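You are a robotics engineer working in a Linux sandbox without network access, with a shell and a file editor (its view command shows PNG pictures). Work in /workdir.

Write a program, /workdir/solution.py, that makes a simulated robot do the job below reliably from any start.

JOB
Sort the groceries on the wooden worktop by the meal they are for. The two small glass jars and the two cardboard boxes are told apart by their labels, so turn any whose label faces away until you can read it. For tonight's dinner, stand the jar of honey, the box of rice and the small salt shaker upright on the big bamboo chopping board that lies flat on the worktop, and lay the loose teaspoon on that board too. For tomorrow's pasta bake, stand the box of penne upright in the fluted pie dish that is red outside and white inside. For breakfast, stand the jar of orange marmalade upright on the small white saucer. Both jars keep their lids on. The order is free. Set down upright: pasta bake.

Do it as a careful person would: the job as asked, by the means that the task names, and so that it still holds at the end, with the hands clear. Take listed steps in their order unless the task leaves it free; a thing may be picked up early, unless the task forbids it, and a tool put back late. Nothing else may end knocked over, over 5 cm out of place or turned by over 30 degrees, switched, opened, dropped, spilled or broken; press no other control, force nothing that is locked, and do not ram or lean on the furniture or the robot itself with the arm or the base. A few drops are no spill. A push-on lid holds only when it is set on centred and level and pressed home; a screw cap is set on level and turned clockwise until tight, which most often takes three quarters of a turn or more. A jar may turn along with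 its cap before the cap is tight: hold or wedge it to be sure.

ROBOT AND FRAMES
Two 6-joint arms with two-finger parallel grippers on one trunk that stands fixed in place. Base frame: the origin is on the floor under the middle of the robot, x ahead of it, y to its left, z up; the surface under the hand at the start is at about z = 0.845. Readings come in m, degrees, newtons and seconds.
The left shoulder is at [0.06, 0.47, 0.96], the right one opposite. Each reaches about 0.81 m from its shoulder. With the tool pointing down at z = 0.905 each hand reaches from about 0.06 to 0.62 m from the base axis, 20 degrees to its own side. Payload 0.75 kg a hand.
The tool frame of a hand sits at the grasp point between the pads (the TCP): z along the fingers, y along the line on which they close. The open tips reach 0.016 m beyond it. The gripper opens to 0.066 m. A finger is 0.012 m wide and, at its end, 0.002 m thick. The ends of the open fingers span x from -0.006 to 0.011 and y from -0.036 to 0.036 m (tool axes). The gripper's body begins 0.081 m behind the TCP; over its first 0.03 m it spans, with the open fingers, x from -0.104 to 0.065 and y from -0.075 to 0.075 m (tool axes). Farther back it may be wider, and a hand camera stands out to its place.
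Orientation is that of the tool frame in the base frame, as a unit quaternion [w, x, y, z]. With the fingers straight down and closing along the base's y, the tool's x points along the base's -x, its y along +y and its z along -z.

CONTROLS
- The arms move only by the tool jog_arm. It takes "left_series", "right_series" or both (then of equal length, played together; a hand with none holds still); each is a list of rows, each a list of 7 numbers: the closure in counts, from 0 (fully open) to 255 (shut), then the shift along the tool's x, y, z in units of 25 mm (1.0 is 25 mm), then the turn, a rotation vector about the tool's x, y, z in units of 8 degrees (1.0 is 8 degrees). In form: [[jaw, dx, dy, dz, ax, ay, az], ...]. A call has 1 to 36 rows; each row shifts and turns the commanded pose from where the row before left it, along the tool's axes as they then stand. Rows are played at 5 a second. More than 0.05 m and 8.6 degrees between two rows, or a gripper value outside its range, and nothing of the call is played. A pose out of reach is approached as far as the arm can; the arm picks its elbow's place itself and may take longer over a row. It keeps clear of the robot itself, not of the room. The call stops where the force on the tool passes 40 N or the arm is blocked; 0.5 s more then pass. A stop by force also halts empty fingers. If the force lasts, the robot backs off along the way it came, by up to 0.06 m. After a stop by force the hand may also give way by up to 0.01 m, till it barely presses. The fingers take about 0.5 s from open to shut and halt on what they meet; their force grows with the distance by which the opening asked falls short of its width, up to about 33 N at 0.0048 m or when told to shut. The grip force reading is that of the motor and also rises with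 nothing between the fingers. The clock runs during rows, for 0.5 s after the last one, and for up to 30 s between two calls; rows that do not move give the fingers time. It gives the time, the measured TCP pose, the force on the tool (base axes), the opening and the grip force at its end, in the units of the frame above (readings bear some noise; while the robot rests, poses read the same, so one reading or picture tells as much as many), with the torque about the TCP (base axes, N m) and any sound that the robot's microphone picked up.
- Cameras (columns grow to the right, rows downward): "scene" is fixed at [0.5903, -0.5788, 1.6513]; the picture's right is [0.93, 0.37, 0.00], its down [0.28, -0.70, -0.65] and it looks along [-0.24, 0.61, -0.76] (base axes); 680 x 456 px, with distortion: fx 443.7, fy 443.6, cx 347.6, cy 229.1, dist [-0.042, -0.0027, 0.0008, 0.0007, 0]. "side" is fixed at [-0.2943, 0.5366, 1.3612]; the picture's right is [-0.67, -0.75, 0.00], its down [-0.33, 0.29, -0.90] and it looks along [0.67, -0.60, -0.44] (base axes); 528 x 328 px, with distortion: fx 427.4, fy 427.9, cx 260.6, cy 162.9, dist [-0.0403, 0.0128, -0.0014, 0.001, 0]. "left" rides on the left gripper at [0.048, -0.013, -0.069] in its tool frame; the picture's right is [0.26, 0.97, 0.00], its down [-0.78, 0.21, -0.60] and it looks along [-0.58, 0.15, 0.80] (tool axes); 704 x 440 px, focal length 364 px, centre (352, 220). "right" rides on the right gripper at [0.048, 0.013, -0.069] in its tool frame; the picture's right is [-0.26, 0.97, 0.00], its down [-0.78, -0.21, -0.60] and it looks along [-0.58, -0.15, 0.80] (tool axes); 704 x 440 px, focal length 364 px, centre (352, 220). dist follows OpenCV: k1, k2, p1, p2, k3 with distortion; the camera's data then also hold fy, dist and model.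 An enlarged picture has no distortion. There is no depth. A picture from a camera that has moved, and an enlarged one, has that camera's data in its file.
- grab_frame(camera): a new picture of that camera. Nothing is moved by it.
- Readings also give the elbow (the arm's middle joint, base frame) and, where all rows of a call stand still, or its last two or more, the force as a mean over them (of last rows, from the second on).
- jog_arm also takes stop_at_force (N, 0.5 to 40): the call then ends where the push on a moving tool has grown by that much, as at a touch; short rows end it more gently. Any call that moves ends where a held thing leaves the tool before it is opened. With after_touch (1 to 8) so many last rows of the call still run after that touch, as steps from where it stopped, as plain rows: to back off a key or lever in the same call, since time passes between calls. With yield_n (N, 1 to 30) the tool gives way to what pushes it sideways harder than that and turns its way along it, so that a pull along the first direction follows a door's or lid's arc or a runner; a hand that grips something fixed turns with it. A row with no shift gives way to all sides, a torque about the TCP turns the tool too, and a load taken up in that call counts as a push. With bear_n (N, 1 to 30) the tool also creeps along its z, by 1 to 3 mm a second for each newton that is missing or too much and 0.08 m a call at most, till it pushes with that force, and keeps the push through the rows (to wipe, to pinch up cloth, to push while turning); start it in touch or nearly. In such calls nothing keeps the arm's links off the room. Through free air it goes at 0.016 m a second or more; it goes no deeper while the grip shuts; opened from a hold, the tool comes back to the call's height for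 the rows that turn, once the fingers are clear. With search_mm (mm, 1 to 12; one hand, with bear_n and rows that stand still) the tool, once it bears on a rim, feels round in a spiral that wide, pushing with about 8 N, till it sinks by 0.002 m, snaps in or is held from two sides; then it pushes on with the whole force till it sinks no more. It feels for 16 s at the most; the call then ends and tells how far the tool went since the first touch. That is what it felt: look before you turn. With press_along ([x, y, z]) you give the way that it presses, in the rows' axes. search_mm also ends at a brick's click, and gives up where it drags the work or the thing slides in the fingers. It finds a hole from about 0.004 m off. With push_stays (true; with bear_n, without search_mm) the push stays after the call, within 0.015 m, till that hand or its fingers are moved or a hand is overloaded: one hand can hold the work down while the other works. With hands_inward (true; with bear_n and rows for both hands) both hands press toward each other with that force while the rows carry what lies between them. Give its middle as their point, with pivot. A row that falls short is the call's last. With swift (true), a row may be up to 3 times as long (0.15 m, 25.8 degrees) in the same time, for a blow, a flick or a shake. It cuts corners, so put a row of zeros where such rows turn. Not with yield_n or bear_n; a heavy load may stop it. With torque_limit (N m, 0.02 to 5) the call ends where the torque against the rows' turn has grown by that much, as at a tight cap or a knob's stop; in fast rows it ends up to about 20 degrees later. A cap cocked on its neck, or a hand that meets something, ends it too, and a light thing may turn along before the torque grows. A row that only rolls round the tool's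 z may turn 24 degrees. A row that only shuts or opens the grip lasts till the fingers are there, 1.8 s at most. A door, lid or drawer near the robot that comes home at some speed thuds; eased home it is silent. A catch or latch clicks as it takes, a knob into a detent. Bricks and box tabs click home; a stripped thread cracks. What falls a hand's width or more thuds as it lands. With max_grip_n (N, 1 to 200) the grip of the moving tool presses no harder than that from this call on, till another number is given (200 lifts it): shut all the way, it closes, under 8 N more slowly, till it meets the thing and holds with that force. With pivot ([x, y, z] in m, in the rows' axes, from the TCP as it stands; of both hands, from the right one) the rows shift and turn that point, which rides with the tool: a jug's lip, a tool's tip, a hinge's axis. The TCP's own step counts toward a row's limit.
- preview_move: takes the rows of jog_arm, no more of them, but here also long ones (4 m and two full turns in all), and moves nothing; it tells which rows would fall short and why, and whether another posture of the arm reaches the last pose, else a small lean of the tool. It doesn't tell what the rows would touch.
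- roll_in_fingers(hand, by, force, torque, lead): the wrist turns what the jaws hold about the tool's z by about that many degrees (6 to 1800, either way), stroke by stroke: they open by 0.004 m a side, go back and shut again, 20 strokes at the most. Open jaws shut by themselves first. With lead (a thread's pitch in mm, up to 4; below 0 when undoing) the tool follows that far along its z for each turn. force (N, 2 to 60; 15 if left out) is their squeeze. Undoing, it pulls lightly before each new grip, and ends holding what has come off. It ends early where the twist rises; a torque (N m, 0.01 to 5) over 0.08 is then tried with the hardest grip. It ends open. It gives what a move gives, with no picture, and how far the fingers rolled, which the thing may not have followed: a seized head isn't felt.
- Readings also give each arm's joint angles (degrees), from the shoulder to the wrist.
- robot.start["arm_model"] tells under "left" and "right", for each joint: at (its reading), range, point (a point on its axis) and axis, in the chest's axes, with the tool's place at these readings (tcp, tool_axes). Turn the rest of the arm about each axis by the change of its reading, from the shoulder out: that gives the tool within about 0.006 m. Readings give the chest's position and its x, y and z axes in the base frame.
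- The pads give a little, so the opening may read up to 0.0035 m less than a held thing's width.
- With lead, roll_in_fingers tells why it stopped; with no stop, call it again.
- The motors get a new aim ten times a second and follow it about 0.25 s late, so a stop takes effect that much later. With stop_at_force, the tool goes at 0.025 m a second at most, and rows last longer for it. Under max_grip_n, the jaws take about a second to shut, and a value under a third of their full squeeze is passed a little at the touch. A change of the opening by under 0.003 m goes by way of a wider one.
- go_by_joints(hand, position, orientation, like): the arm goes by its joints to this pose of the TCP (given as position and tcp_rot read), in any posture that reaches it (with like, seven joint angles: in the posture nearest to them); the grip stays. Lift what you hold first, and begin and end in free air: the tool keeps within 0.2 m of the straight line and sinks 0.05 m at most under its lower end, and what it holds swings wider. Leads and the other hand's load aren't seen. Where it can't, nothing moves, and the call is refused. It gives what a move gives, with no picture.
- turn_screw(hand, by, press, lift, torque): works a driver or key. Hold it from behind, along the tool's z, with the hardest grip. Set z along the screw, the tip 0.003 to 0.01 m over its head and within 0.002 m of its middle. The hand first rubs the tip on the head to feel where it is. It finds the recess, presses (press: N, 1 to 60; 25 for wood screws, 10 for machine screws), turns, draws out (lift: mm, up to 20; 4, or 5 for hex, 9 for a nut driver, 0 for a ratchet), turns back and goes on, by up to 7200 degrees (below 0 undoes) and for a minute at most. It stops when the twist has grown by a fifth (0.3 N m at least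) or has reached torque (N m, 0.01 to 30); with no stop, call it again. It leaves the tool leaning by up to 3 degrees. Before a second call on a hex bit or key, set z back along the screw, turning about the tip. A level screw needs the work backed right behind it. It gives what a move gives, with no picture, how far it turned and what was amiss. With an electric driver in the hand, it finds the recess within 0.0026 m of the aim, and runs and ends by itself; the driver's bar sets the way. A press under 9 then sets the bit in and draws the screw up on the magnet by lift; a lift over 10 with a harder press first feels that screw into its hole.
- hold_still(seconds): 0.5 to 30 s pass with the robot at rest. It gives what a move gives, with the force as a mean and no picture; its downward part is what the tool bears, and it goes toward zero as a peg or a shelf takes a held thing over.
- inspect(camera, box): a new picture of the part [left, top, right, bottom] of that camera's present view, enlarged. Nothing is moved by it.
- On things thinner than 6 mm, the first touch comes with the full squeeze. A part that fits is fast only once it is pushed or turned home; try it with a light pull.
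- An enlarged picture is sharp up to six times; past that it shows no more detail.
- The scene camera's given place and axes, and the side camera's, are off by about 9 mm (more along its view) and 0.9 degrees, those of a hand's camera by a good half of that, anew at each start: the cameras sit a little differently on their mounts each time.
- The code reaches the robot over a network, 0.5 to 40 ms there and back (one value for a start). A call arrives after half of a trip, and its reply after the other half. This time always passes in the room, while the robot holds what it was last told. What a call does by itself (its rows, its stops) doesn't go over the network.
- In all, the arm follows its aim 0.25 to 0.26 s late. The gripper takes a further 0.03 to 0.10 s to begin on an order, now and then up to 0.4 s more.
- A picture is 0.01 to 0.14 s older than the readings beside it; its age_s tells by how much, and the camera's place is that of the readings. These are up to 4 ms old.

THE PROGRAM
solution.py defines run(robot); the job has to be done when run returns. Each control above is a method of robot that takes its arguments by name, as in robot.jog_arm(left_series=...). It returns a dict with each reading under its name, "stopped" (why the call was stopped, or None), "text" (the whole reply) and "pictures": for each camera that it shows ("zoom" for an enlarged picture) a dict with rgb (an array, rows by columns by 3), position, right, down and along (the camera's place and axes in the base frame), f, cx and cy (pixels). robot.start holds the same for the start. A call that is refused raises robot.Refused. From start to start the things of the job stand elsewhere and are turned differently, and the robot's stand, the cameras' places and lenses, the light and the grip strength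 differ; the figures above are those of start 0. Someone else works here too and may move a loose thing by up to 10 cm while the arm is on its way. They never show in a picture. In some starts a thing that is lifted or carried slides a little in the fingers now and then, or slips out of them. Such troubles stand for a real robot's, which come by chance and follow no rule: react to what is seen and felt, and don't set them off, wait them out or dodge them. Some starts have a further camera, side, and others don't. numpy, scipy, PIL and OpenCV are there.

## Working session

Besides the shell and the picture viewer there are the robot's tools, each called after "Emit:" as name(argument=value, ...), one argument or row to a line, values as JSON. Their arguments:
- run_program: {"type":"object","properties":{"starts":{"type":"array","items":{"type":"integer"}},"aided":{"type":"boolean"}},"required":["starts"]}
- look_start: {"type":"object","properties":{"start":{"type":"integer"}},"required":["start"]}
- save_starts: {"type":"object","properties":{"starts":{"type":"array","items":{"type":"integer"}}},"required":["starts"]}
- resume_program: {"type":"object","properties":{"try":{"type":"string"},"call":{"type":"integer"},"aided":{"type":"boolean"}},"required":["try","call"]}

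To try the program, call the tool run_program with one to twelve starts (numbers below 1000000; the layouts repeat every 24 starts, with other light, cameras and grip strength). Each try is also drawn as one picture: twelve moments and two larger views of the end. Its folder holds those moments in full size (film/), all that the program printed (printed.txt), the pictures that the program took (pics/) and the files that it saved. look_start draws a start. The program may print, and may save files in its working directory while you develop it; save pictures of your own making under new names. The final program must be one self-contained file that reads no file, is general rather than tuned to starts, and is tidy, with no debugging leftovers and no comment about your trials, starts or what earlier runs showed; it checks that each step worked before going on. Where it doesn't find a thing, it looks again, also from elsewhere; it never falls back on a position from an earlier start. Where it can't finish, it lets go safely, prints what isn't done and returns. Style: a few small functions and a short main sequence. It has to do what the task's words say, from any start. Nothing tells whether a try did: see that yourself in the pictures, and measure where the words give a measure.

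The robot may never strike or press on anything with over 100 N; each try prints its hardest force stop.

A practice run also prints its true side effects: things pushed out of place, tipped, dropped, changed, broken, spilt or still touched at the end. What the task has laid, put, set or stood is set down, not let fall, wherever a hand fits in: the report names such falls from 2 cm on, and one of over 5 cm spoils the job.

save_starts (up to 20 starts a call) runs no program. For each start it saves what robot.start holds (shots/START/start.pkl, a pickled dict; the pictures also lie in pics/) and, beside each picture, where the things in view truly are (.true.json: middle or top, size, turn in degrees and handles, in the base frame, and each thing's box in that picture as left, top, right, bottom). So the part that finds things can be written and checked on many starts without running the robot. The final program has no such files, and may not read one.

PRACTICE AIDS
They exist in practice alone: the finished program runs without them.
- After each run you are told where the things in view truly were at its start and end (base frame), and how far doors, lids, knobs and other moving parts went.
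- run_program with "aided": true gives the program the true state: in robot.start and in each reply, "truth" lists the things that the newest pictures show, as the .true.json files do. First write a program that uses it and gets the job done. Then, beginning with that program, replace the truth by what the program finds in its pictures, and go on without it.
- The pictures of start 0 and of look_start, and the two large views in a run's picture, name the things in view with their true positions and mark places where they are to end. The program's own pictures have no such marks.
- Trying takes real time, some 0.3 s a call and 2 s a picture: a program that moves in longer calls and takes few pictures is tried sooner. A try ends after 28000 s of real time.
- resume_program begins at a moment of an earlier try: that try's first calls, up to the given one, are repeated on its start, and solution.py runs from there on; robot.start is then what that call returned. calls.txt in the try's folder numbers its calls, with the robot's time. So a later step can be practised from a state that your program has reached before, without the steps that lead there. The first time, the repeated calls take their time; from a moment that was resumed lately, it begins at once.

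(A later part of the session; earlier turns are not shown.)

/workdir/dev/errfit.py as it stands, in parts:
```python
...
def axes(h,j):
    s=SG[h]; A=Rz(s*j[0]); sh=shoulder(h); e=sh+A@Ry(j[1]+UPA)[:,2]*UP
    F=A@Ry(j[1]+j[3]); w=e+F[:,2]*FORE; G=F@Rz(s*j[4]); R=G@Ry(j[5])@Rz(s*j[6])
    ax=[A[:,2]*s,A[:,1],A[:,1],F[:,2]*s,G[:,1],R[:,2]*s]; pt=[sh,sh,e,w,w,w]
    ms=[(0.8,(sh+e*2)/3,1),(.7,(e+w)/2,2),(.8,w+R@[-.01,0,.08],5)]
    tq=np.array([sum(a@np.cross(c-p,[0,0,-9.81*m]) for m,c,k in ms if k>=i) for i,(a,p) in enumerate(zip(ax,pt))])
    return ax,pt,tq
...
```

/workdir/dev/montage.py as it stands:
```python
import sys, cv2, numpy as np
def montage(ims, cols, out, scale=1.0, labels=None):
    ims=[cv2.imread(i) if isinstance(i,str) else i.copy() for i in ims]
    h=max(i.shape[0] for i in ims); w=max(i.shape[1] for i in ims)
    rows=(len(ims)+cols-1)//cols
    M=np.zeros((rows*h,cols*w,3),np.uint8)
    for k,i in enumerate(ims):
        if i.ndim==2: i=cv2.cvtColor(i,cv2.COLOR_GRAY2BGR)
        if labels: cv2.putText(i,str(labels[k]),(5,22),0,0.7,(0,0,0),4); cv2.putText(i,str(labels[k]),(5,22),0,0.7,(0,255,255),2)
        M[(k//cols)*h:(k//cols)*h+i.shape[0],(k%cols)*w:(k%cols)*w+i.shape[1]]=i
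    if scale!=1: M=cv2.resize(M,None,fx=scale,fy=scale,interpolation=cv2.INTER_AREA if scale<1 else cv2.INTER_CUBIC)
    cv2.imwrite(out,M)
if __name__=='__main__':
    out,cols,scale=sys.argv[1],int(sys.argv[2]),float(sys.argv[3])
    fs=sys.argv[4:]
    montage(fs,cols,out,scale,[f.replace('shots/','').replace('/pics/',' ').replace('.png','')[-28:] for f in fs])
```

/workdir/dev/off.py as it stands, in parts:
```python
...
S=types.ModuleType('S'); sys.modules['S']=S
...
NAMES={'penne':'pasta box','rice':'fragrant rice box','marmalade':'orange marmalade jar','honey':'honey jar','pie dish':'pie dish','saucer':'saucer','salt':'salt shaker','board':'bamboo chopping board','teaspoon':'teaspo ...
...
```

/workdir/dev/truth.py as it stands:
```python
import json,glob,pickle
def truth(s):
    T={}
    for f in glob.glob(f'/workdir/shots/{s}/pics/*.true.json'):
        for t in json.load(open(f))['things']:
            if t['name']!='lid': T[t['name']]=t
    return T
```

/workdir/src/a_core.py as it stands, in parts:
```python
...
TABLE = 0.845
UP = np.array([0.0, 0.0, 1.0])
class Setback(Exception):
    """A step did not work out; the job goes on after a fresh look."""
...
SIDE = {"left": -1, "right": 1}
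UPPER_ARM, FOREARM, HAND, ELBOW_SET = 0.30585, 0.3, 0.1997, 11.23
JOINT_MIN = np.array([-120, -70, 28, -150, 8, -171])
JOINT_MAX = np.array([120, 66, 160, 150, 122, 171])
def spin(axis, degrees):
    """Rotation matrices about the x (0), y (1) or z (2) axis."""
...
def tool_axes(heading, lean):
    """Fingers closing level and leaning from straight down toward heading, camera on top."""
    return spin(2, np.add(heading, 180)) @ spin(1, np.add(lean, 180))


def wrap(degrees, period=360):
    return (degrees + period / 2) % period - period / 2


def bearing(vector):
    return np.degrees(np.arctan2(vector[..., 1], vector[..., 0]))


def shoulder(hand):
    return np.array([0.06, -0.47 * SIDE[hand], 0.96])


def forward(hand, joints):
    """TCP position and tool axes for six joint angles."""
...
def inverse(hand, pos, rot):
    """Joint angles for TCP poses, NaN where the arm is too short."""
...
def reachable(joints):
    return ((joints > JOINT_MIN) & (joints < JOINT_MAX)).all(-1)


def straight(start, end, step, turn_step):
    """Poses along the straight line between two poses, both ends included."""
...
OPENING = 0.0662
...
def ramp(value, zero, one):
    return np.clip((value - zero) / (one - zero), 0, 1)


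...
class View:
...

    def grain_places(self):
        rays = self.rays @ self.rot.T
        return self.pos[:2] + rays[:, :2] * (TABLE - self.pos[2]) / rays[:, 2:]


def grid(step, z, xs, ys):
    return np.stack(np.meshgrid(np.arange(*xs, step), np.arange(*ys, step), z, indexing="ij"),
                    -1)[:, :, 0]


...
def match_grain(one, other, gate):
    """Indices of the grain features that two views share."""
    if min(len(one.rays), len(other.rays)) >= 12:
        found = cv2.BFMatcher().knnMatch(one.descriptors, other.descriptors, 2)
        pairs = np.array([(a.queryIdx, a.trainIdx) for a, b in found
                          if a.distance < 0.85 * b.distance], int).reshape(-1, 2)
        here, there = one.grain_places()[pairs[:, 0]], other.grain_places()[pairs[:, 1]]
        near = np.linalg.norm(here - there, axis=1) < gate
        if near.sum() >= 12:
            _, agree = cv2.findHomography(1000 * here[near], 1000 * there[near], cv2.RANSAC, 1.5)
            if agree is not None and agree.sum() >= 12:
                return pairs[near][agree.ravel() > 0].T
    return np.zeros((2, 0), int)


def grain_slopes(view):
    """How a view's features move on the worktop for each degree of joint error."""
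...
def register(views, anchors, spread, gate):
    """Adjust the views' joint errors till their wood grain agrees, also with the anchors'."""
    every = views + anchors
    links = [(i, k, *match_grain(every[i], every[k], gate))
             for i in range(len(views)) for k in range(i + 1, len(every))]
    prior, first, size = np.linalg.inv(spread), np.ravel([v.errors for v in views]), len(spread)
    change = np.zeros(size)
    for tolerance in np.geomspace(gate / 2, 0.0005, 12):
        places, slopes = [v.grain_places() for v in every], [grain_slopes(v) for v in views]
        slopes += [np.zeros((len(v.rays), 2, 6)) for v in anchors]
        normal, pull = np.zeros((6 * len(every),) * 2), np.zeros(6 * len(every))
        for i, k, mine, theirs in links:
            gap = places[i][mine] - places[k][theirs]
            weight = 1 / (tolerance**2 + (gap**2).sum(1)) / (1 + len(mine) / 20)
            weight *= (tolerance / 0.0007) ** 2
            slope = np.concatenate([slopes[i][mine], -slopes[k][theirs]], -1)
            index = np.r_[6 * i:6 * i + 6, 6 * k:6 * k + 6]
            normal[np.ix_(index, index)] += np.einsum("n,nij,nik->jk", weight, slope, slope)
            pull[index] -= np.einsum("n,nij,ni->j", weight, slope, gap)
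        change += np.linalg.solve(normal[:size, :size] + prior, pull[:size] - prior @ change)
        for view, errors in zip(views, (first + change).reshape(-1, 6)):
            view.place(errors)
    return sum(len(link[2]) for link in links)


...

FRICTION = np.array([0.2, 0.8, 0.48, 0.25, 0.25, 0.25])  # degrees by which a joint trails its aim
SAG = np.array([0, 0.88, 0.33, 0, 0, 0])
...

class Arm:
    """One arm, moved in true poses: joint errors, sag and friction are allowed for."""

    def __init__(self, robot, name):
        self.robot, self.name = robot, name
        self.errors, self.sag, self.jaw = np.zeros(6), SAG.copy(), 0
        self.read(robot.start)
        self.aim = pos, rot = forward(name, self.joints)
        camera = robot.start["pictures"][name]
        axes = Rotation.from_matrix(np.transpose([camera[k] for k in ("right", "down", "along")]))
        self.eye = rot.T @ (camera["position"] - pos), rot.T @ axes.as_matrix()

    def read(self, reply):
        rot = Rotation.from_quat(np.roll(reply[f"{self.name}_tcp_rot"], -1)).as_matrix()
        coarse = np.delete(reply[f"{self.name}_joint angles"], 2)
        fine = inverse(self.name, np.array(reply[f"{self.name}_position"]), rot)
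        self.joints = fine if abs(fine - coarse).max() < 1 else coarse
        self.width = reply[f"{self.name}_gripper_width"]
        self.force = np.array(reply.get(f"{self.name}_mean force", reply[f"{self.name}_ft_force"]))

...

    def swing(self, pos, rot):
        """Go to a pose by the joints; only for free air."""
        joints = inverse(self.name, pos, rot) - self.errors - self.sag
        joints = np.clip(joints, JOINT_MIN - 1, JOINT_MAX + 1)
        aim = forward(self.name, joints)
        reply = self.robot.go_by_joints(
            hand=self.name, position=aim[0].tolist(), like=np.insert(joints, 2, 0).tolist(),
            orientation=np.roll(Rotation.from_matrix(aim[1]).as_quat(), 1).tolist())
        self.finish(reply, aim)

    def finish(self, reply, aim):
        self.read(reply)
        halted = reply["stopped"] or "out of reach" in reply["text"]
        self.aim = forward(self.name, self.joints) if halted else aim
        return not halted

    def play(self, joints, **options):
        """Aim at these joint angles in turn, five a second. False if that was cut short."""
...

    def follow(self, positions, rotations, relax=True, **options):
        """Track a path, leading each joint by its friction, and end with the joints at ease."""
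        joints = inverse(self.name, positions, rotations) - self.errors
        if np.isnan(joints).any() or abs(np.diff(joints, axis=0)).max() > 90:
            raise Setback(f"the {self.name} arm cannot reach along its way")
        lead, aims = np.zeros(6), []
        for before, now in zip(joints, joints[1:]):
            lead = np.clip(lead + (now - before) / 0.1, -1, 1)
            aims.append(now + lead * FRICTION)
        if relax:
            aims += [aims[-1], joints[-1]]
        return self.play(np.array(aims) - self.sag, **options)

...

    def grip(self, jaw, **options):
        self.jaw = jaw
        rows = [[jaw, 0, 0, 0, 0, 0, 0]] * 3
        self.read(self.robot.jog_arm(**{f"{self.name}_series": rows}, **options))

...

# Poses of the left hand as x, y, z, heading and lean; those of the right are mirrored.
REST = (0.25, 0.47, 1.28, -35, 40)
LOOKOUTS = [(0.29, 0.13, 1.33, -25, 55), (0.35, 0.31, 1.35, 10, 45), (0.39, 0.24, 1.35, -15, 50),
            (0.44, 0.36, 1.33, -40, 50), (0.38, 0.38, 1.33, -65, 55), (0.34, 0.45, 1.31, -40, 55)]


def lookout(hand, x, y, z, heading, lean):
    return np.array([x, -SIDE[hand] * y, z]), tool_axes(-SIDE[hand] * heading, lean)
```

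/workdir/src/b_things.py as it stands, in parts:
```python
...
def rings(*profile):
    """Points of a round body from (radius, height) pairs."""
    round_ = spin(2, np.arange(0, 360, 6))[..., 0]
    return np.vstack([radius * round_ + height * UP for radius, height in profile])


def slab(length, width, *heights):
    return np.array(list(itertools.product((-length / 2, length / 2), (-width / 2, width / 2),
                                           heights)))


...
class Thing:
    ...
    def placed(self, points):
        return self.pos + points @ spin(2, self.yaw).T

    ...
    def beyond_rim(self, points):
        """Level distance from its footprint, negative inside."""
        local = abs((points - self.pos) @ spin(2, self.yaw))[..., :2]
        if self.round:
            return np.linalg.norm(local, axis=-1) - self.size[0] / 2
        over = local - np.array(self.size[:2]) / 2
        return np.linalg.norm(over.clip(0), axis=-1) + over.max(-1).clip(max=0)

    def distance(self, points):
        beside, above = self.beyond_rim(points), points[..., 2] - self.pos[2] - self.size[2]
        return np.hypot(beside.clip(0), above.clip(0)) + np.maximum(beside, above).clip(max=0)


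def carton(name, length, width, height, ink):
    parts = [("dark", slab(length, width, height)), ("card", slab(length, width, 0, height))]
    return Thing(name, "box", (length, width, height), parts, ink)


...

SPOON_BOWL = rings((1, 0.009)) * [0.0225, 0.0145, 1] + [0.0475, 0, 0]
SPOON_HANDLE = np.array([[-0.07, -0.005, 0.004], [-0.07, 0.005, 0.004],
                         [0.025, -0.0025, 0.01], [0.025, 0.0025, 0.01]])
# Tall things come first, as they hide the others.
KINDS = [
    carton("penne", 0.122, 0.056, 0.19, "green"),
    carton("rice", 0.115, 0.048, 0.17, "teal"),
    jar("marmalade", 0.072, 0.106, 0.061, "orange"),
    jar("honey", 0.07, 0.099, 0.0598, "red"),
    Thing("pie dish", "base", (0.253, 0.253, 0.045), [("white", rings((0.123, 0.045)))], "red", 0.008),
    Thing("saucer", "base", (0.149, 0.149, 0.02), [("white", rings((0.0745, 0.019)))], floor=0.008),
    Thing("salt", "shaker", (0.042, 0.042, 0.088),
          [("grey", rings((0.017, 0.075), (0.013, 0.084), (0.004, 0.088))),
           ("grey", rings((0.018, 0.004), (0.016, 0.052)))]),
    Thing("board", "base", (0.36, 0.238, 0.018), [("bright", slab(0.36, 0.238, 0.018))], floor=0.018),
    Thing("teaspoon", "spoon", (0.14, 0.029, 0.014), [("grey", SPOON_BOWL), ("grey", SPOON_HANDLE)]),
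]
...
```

```bash
cd /workdir; python3 - <<'E'
import re
s=open('src/a_core.py').read()
# scale-free registration
a=s.index("    def grain_places(self):"); b=s.index("def grid(")
s=s[:a]+'''    def grain_places(self):
        """Where the features lie on the worktop, and how far away: x, y and range."""
        rays = self.rays @ self.rot.T
        rays *= (TABLE - self.pos[2]) / rays[:, 2:]
        return np.c_[self.pos[:2] + rays[:, :2], np.linalg.norm(rays, axis=1)]


'''+s[b:]
s=s.replace("here, there = one.grain_places()[pairs[:, 0]], other.grain_places()[pairs[:, 1]]","here, there = one.grain_places()[pairs[:, 0], :2], other.grain_places()[pairs[:, 1], :2]")
a=s.index("    for tolerance in np.geomspace"); b=s.index("            index = np.r_[6 * i")
s=s[:a]+'''    for tolerance in np.geomspace(gate / 2, 0.0005, 12):
        places, slopes = [v.grain_places() for v in every], [grain_slopes(v) for v in views]
        slopes += [np.zeros((len(v.rays), 3, 6)) for v in anchors]
        normal, pull = np.zeros((6 * len(every),) * 2), np.zeros(6 * len(every))
        for i, k, mine, theirs in links:
            ranges = places[i][mine, 2:] + places[k][theirs, 2:]
            gap = (places[i][mine, :2] - places[k][theirs, :2]) / ranges
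            slope = np.concatenate([slopes[i][mine], slopes[k][theirs] * [[-1], [-1], [1]]], -1)
            slope = (slope[:, :2] - gap[..., None] * slope[:, 2:]) / ranges[..., None]
            weight = 2e6 / (1 + (gap**2).sum(1) / tolerance**2) / (1 + len(mine) / 20)
'''+s[b:]
a=s.index("FRICTION = np.array"); b=s.index("class Arm:")
s=s[:a]+'''SAG = np.array([0, 2.3, 1.0, 1.2, 1.2, 0])       # degrees for each m of lever
LOAD_SAG = np.array([0, 2.1, 2.4, 8, 8, 0])      # the same for each kg held
FRICTION = np.array([0.2, 0.5, 0.33, 0.22, 0.22, 0.25])  # degrees by which a joint trails its aim
SHUT = 255


'''+s[b:]
s=s.replace("self.errors, self.sag, self.jaw = np.zeros(6), SAG.copy(), 0","self.errors, self.drift, self.jaw, self.load = np.zeros(6), np.zeros(6), 0, 0.0")
s=s.replace('''    def swing(self, pos, rot):
        """Go to a pose by the joints; only for free air."""
        joints = inverse(self.name, pos, rot) - self.errors - self.sag
        joints = np.clip(joints, JOINT_MIN - 1, JOINT_MAX + 1)
''','''    def sag(self, joints):
        nudged = forward(self.name, joints[..., None, :] + np.eye(7, 6))[0][..., 2]
        return (SAG + self.load * LOAD_SAG) * np.degrees(nudged[..., 6:] - nudged[..., :6])

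    def swing(self, joints):
        """Go to a posture by the joints; only for free air."""
        joints = np.clip(joints - self.errors - self.sag(joints), JOINT_MIN - 1, JOINT_MAX + 1)
''')
a=s.index("    def follow(self"); b=s.index("    def grip(self")
s=s[:a]+'''    def follow(self, path, relax=True, **options):
        """Track joint angles, leading each joint by its friction, and end with them at ease."""
        joints = path - self.errors
        if np.isnan(joints).any() or abs(np.diff(joints, axis=0)).max() > 90:
            raise Setback(f"the {self.name} arm cannot reach along its way")
        sag = self.sag(joints)
        easy = joints - sag - self.drift
        lead, aims = self.lead, []
        for move, rest, weight in zip(np.diff(joints, axis=0), easy[1:], abs(sag[1:])):
            lead = np.clip(lead + move / 0.1, -1, 1)
            aims.append(rest + lead * (FRICTION + 0.45 * weight))
        self.lead = np.zeros(6) if relax else lead
        done = self.play(np.array(aims + [aims[-1], easy[-1]] * relax), **options)
        if done and relax:
            self.drift = np.clip(self.drift + 0.6 * (self.joints - joints[-1]), -1, 1)
        return done

    def move(self, pos, rot, step=0.02, **options):
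        return self.follow(inverse(self.name, *straight(self.pose(), (pos, rot), step, 5)), **options)

'''+s[b:]
s=s.replace("self.errors, self.drift, self.jaw, self.load = np.zeros(6), np.zeros(6), 0, 0.0","self.errors, self.drift, self.lead = np.zeros((3, 6))\n        self.jaw, self.load = 0, 0.0")
s=s.replace("        self.finish(reply, aim)\n\n    def finish","        self.drift, self.lead = np.zeros((2, 6))\n        self.finish(reply, aim)\n\n    def finish")
a=s.index("# Poses of the left hand")
s=s[:a]+'''# Poses of the left hand as x, y, z, heading and lean; those of the right are mirrored.
LOW_LOOKOUTS = [(0.17, 0.06, 1.14, 165, 0), (0.5, 0.33, 1.15, 75, 0), (0.17, 0.3, 1.14, 160, 0)]
LOOKOUTS = [(0.29, 0.13, 1.33, -25, 55), (0.35, 0.31, 1.35, 10, 45), (0.39, 0.24, 1.35, -15, 50),
            (0.44, 0.36, 1.33, -40, 50), (0.38, 0.38, 1.33, -65, 55), (0.34, 0.45, 1.31, -40, 55)]
REST = LOOKOUTS[-1]


def posture(hand, x, y, z, heading, lean):
    return inverse(hand, np.array([x, -SIDE[hand] * y, z]), tool_axes(-SIDE[hand] * heading, lean))
'''
open('src/a_core.py','w').write(s)
s=open('src/b_things.py').read()
s=s.replace('''    parts = [("dark", slab(length, width, height)), ("card", slab(length, width, 0, height))]''','''    parts = [("dark", slab(*mouth, height + 0.001)),
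             ("card", slab(length - 0.003, width - 0.003, 0.002, height - 0.02))]''').replace("def carton(name, length, width, height, ink):","def carton(name, length, width, height, mouth, ink):")
s=s.replace('0.19, "green"','0.19, (0.105, 0.04), "green"').replace('0.17, "teal"','0.17, (0.103, 0.034), "teal"')
s=s.replace("rings((0.123, 0.045))","rings((0.126, 0.045))").replace("rings((0.0745, 0.019))","rings((0.075, 0.02))").replace("(0.017, 0.075)","(0.0155, 0.077)").replace("rings((0.018, 0.004), (0.016, 0.052))","rings((0.0195, 0.008), (0.0165, 0.05))")
s=s.replace("rings((1, 0.009))","rings((1, 0.01))").replace("0.005, 0.004]","0.005, 0.003]").replace("0.0025, 0.01]","0.0025, 0.012]")
open('src/b_things.py','w').write(s)
E
cat > src/c_plan.py <<'E'


# ---------------------------------------------------------------- planning

PAD = np.array([0.004, 0, 0.008])  # middle of the pads, in tool axes


@dataclass
class Grip:
    spot: tuple    # where the pads take hold, from the middle of the thing's foot
    hover: float   # height over that spot from which the hand comes down
    leans: tuple
    width: tuple   # least and greatest opening with the thing in hand
    mass: float
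    opening: float = OPENING


GRIPS = {
    "penne": Grip((0, 0, 0.152), 0.06, (40, 50, 58, 66), (0.042, 0.062), 0.3),
    "rice": Grip((0, 0, 0.135), 0.06, (20, 30, 40, 50, 58), (0.035, 0.054), 0.3),
    "marmalade": Grip((0, 0, 0.098), 0.025, (0, 15, 30, 40), (0.054, 0.064), 0.4),
    "honey": Grip((0, 0, 0.091), 0.025, (0, 15, 30, 40, 50), (0.053, 0.063), 0.4),
    "salt": Grip((0, 0, 0.06), 0.045, (0, 15, 30, 40, 50), (0.028, 0.045), 0.1),
    "teaspoon": Grip((0, 0, 0.009), 0.035, (0, 15, 30), (0.0005, 0.015), 0.02, 0.035),
}


def hand_points(opening):
    """Points on the fingers, the rails, both camera mounts and the wrist, in tool axes."""
    def block(*ranges):
        return list(itertools.product(*(np.linspace(*r) for r in ranges)))

    fingers = [(0.004 + x * (0.007 + 0.3 * back), y * (opening / 2 + 0.003 + 0.42 * back),
                0.016 - back) for back, x, y in block((0, 0.09, 5), (-1, 1, 2), (-1, 1, 2))]
    return np.array(fingers + block((-0.025, 0.025, 2), (-0.075, 0.075, 5), (-0.115, -0.081, 2))
                    + block((0.07, 0.07, 1), (-0.03, 0.03, 2), (-0.1, -0.06, 2))
                    + block((-0.114, -0.065, 2), (-0.026, 0.026, 2), (-0.15, -0.09, 2))
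                    + block((-0.04, 0.04, 2), (-0.035, 0.035, 2), (-0.23, -0.15, 2)))


def clearance(hand, joints, obstacles, opening=OPENING):
    """Least distance from the hand and the forearm to the obstacles, for each posture."""
    pos, rot = forward(hand, joints)
    elbow = shoulder(hand) + UPPER_ARM * (spin(2, SIDE[hand] * joints[..., 0])
                                          @ spin(1, joints[..., 1] + ELBOW_SET))[..., 2]
    forearm = np.linspace(pos - HAND * rot[..., 2], elbow, 6, axis=-2)
    points = pos[..., None, :] + hand_points(opening) @ np.swapaxes(rot, -1, -2)
    gaps = [points[..., 20:, 2].min(-1) - TABLE - 0.02]
    for thing in obstacles:
        gaps += [thing.distance(points).min(-1), thing.distance(forearm).min(-1) - 0.04]
    return np.where(reachable(joints), np.min(gaps, 0), -1)


def crowding(gap):
    """Cost of passing something at this distance."""
    return np.where(gap < 0.004, np.inf, 10 * ramp(gap, 0.035, 0) ** 2)


@dataclass
class Hold:
    """A way of holding a thing. Its stations are x, y, z of the thing's foot and a heading."""
    hand: str
    thing: Thing
    heading: float
    lean: float

    @property
    def grip(self):
        return GRIPS[self.thing.name]

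    @property
    def start(self):
        return np.r_[self.thing.pos, self.heading]

    def turned(self, stations):
        return spin(2, self.thing.yaw + stations[..., 3] - self.heading)

    def pose(self, stations, rise=0.0):
        rot = tool_axes(stations[..., 3], self.lean)
        return stations[..., :3] + self.turned(stations) @ self.grip.spot + rise * UP - rot @ PAD, rot

    def joints(self, stations, rise=0.0):
        return inverse(self.hand, *self.pose(stations, rise))

    def foot(self, stations):
        """Points around the thing's foot."""
        length, width, _ = self.thing.size
        rim = (rings((width / 2, 0))[::5] if self.thing.round else
               np.vstack([slab(part * length, width, 0) for part in (1, 0.6, 0.2)]))
        return stations[..., None, :3] + rim @ np.swapaxes(self.turned(stations), -1, -2)

    def gap(self, stations, obstacles):
        """Least distance from the hand and the thing to the obstacles."""
        foot = self.foot(stations)
        return np.min([clearance(self.hand, self.joints(stations), obstacles, self.grip.opening)]
                      + [other.distance(foot).min(-1) + 0.006 for other in obstacles], 0)

    def cost(self, stations, obstacles):
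        """Cost of taking or leaving the thing at each station."""
        joints, hover = self.joints(stations), self.joints(stations, self.grip.hover + 0.01)
        gap = np.minimum(self.gap(stations, obstacles), clearance(self.hand, hover, obstacles))
        gap[abs(hover - joints).max(-1) > 40] = -1
        wrist_ahead = -tool_axes(stations[..., 3], self.lean)[..., 0, 2]
        return np.nan_to_num(
            crowding(gap) + 20 * ramp(wrist_ahead, 0.1, 0.6) + ramp(hover[..., 2], 50, 28)
            + ramp(joints[..., 4], 30, 8) + ramp(abs(joints[..., 5]), 155, 171), nan=np.inf)


def route(hold, goal, obstacles):
    """The lowest clear way for a held thing to the goal station, and its cost."""
    start = hold.start
    across = spin(2, bearing(goal - start))[:, 1]
    best = np.inf, None
    for lift, detour, unwind in itertools.product((0.02, 0.035, 0.06, 0.09, 0.13, 0.21),
                                                  (0, -0.05, 0.05, -0.1, 0.1, -0.16, 0.16),
                                                  (0, -360, 360)):
        end = goal + [0, 0, 0, unwind]
        cost = 40 * lift + 5 * abs(detour) + abs(end[3] - start[3]) / 200
        if cost > best[0] or abs(end[3] - start[3]) > 300:
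            continue
        corners = np.array([start, start, (start + end) / 2 + np.r_[detour * across, 0], end, end])
        corners[:, 2] = start[2] + 0.02, *[max(start[2], end[2]) + lift] * 3, end[2] + 0.02
        stations = np.vstack([np.linspace(a, b, 2 + int(max(np.linalg.norm((b - a)[:3]) / 0.015,
                                                            abs(b - a)[3] / 5)))[1:]
                              for a, b in zip(corners, corners[1:])])
        joints = hold.joints(np.vstack([start, stations]))
        if reachable(joints).all() and abs(np.diff(joints, axis=0)).max() < 20:
            cost += crowding(hold.gap(stations, obstacles).min())
            best = min(best, (cost, stations), key=lambda option: option[0])
    return best


def plan(thing, goals, things, base=None):
    """The best hold and route that bring a thing to one of the stations that goals(hold) offers."""
    others = [t for t in things if t.name != thing.name]
    around = [t for t in others if not (t.floor and t.beyond_rim(thing.pos) < 0)]
    beside_goal = [t for t in others if t is not base]
    headings = (np.arange(0, 360, 15.0) if thing.round else
                thing.yaw + np.array([0, 180, -6, 6, 174, 186]))
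    skew = 0 if thing.round else abs(wrap(headings - thing.yaw, 180)) / 2
    options = []
    for hand, lean in itertools.product(SIDE, GRIPS[thing.name].leans):
        holds = [Hold(hand, thing, wrap(heading), lean) for heading in headings]
        takes = skew + np.array([hold.cost(hold.start[None], around)[0] for hold in holds])
        for i in np.argsort(takes)[:12]:
            if takes[i] < 100:
                stations, costs = goals(holds[i])
                twist = holds[i].joints(stations)[:, 5] - holds[i].joints(holds[i].start)[5]
                costs = costs + holds[i].cost(stations, beside_goal) + takes[i] + lean / 40
                ranks = np.argsort(costs + 10 * ramp(abs(twist), 90, 300) ** 2 + abs(twist) / 300)
                options += [(costs[k], holds[i], stations[k]) for k in ranks[:3] if costs[k] < 100]
    best = np.inf, None, None
    for cost, hold, goal in sorted(options, key=lambda option: option[0])[:60]:
        if cost + 1 < best[0]:
            extra, stations = route(hold, goal, others)
            best = min(best, (cost + extra, hold, stations), key=lambda option: option[0])
    return best


def spread_out(places, headings):
    return np.array([[*place, heading] for place in places for heading in headings])


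# Where each thing would best stand on the board: ahead of its middle and to the left of it.
BOARD_SPOTS = {"rice": (0.02, 0.045), "honey": (-0.06, -0.05), "salt": (-0.135, -0.04),
               "teaspoon": (-0.085, 0.035)}
BOARD_CORNERS = slab(0.294, 0.176, 0)  # its hanging hole is in one of these


def onto(base):
    """Goals on a base: the middle of a round one, or any place that is well on the board."""
    headings = np.arange(-180, 180, 15)

    def middle(hold):
        return spread_out([base.pos + base.floor * UP], headings), 0

    def on_board(hold):
        board = replace(base, yaw=wrap(base.yaw, 180))
        liked = np.r_[BOARD_SPOTS[hold.thing.name], base.floor]
        shifts = grid(0.025, 0, (-0.15, 0.101), (-0.125, 0.126)).reshape(-1, 3)
        stations = spread_out(board.placed(liked + shifts), headings)
        foot = hold.foot(stations)
        margin = -base.beyond_rim(foot).max(-1)
        corner = np.linalg.norm((foot[:, :, None] - base.placed(BOARD_CORNERS))[..., :2], axis=-1)
        keep = (margin > 0.014) & (corner.min((1, 2)) > 0.03) & reachable(hold.joints(stations))
        astray = np.linalg.norm(stations[:, :3] - board.placed(liked), axis=1)
        return stations[keep], (30 * astray + 2 * ramp(margin, 0.025, 0.014))[keep]

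    return middle if base.round else on_board
E
cat > dev/t5.py <<'E'
from off import *
for s in map(int,sys.argv[1:]):
    T=truth(s); W={k.name:S.replace(k,pos=np.r_[T[NAMES[k.name]]['centre'][:2],.845],yaw=T[NAMES[k.name]]['yaw']+90*(k.name=='board')) for k in S.KINDS}; o=[]; t0=time.time()
    for n,b in (('penne','pie dish'),('rice','board'),('marmalade','saucer'),('honey','board'),('salt','board'),('teaspoon','board')):
        c,h,st=S.plan(W[n],S.onto(W[b]),list(W.values()),W[b])
        if h is None: o.append(n[:3]+' NONE'); continue
        o.append('%s %.1f %s l%d h%d>%d z%.0f'%(n[:3],c,h.hand[0],h.lean,h.heading,st[-1,3],(st[:,2].max()-.845)*1e3))
        W[n]=S.replace(W[n],pos=st[-1,:3]-.02*S.UP,yaw=W[n].yaw+st[-1,3]-h.heading)
    print(s,' | '.join(o),'%.0fs'%(time.time()-t0))
E
cd dev; python3 t5.py $(seq 0 23) 2>&1 | tail -30
```

```text
0 pen NONE | ric 3.8 l l40 h-77>-30 z38 | mar 4.4 r l0 h0>0 z28 | hon 1.8 l l15 h15>15 z38 | sal 2.3 l l0 h165>165 z38 | tea NONE 16s
1 pen NONE | ric 2.4 l l30 h35>0 z38 | mar 4.5 r l0 h105>105 z28 | hon 2.1 l l15 h15>15 z38 | sal 4.6 l l15 h-15>-15 z38 | tea NONE 13s
2 pen NONE | ric 3.0 l l30 h16>0 z38 | mar 4.5 r l0 h105>105 z28 | hon 2.1 l l15 h15>15 z38 | sal 4.2 l l15 h-90>-45 z38 | tea NONE 12s
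3 pen NONE | ric 2.5 l l30 h48>0 z38 | mar 4.6 r l0 h15>15 z28 | hon 4.1 l l15 h45>15 z38 | sal 2.6 l l0 h165>165 z38 | tea NONE 14s
4 pen NONE | ric 2.7 l l40 h59>15 z38 | mar 4.4 r l0 h15>15 z28 | hon 3.4 l l30 h15>15 z38 | sal 4.1 l l30 h-75>-60 z38 | tea NONE 14s
5 pen NONE | ric 3.3 l l40 h-71>-60 z38 | mar 4.8 r l15 h0>0 z28 | hon 2.7 l l30 h0>0 z38 | sal 3.7 l l30 h-30>-15 z38 | tea NONE 15s
6 pen NONE | ric 3.4 l l58 h62>0 z38 | mar 4.8 r l15 h0>0 z28 | hon 2.7 l l50 h0>0 z38 | sal 4.1 l l40 h-60>-45 z38 | tea NONE 8s
7 pen NONE | ric 5.0 l l50 h-25>-45 z38 | mar 4.4 r l0 h0>0 z28 | hon 2.2 l l30 h0>0 z38 | sal 2.4 l l0 h150>150 z38 | tea NONE 16s
8 pen NONE | ric 3.4 l l40 h97>0 z38 | mar 4.4 r l0 h0>0 z28 | hon 3.2 l l30 h15>15 z38 | sal 2.4 l l0 h-180>-195 z38 | tea NONE 14s
9 pen NONE | ric 3.7 l l40 h-77>-45 z38 | mar 4.8 r l15 h15>15 z28 | hon 3.5 l l30 h0>0 z38 | sal 4.5 l l40 h-90>-75 z38 | tea NONE 12s
10 pen NONE | ric 2.9 l l40 h73>-15 z38 | mar 4.4 r l0 h0>0 z28 | hon 4.2 l l30 h0>0 z38 | sal 7.9 l l30 h-75>-60 z38 | tea NONE 12s
11 pen NONE | ric 4.3 l l50 h-33>-15 z38 | mar 4.4 r l0 h105>105 z28 | hon 3.2 r l40 h30>30 z38 | sal 3.3 l l15 h-45>-15 z38 | tea NONE 16s
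12 pen NONE | ric 2.6 l l40 h-12>0 z38 | mar 4.4 r l0 h-15>-15 z28 | hon 4.0 l l30 h15>15 z38 | sal 5.0 l l40 h-30>-15 z38 | tea NONE 14s
13 pen NONE | ric 2.7 l l30 h98>0 z38 | mar 4.4 r l0 h15>15 z28 | hon 2.2 l l15 h15>15 z38 | sal 3.7 l l30 h-75>-45 z38 | tea NONE 15s
14 pen NONE | ric 5.3 l l40 h0>0 z38 | mar 4.4 r l0 h0>0 z28 | hon 2.7 l l30 h15>15 z38 | sal 3.7 l l0 h165>165 z38 | tea NONE 18s
15 pen NONE | ric 3.5 l l40 h83>0 z38 | mar 4.4 r l0 h-15>-15 z28 | hon 4.7 l l30 h-15>0 z38 | sal 2.9 l l15 h-15>-15 z38 | tea NONE 14s
16 pen NONE | ric 2.9 l l40 h90>15 z38 | mar 4.4 r l0 h0>0 z28 | hon 2.5 l l30 h15>15 z38 | sal 3.9 l l40 h-30>-15 z38 | tea NONE 16s
17 pen NONE | ric 2.9 l l40 h82>0 z38 | mar 4.8 r l15 h0>0 z28 | hon 2.2 l l30 h15>15 z38 | sal 3.8 l l30 h-60>-45 z38 | tea NONE 12s
18 pen NONE | ric 2.7 l l30 h2>0 z38 | mar 4.5 r l0 h90>90 z28 | hon 2.1 l l15 h15>15 z38 | sal 6.7 l l40 h-75>-45 z38 | tea NONE 12s
19 pen NONE | ric 2.6 l l40 h22>15 z38 | mar 4.7 r l0 h0>0 z28 | hon 2.5 l l30 h15>15 z38 | sal 2.6 l l0 h120>150 z38 | tea NONE 17s
20 pen NONE | ric 2.8 l l40 h-10>0 z38 | mar 4.8 r l15 h0>0 z28 | hon 4.0 l l30 h15>15 z38 | sal 4.6 l l40 h-45>-15 z38 | tea NONE 13s
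21 pen NONE | ric 2.9 l l40 h74>-15 z38 | mar 4.5 r l0 h-165>-150 z28 | hon 4.2 l l30 h0>0 z38 | sal 2.8 l l15 h0>-15 z38 | tea NONE 14s
22 pen NONE | ric 3.0 l l40 h57>15 z38 | mar 4.4 r l0 h0>0 z28 | hon 5.0 l l30 h15>15 z38 | sal 3.8 l l30 h-15>-15 z38 | tea NONE 13s
23 pen NONE | ric 3.5 l l50 h-83>-30 z38 | mar 4.4 r l0 h0>0 z28 | hon 3.8 l l30 h-15>-15 z38 | sal 7.1 l l15 h0>-15 z38 | tea NONE 13s
```

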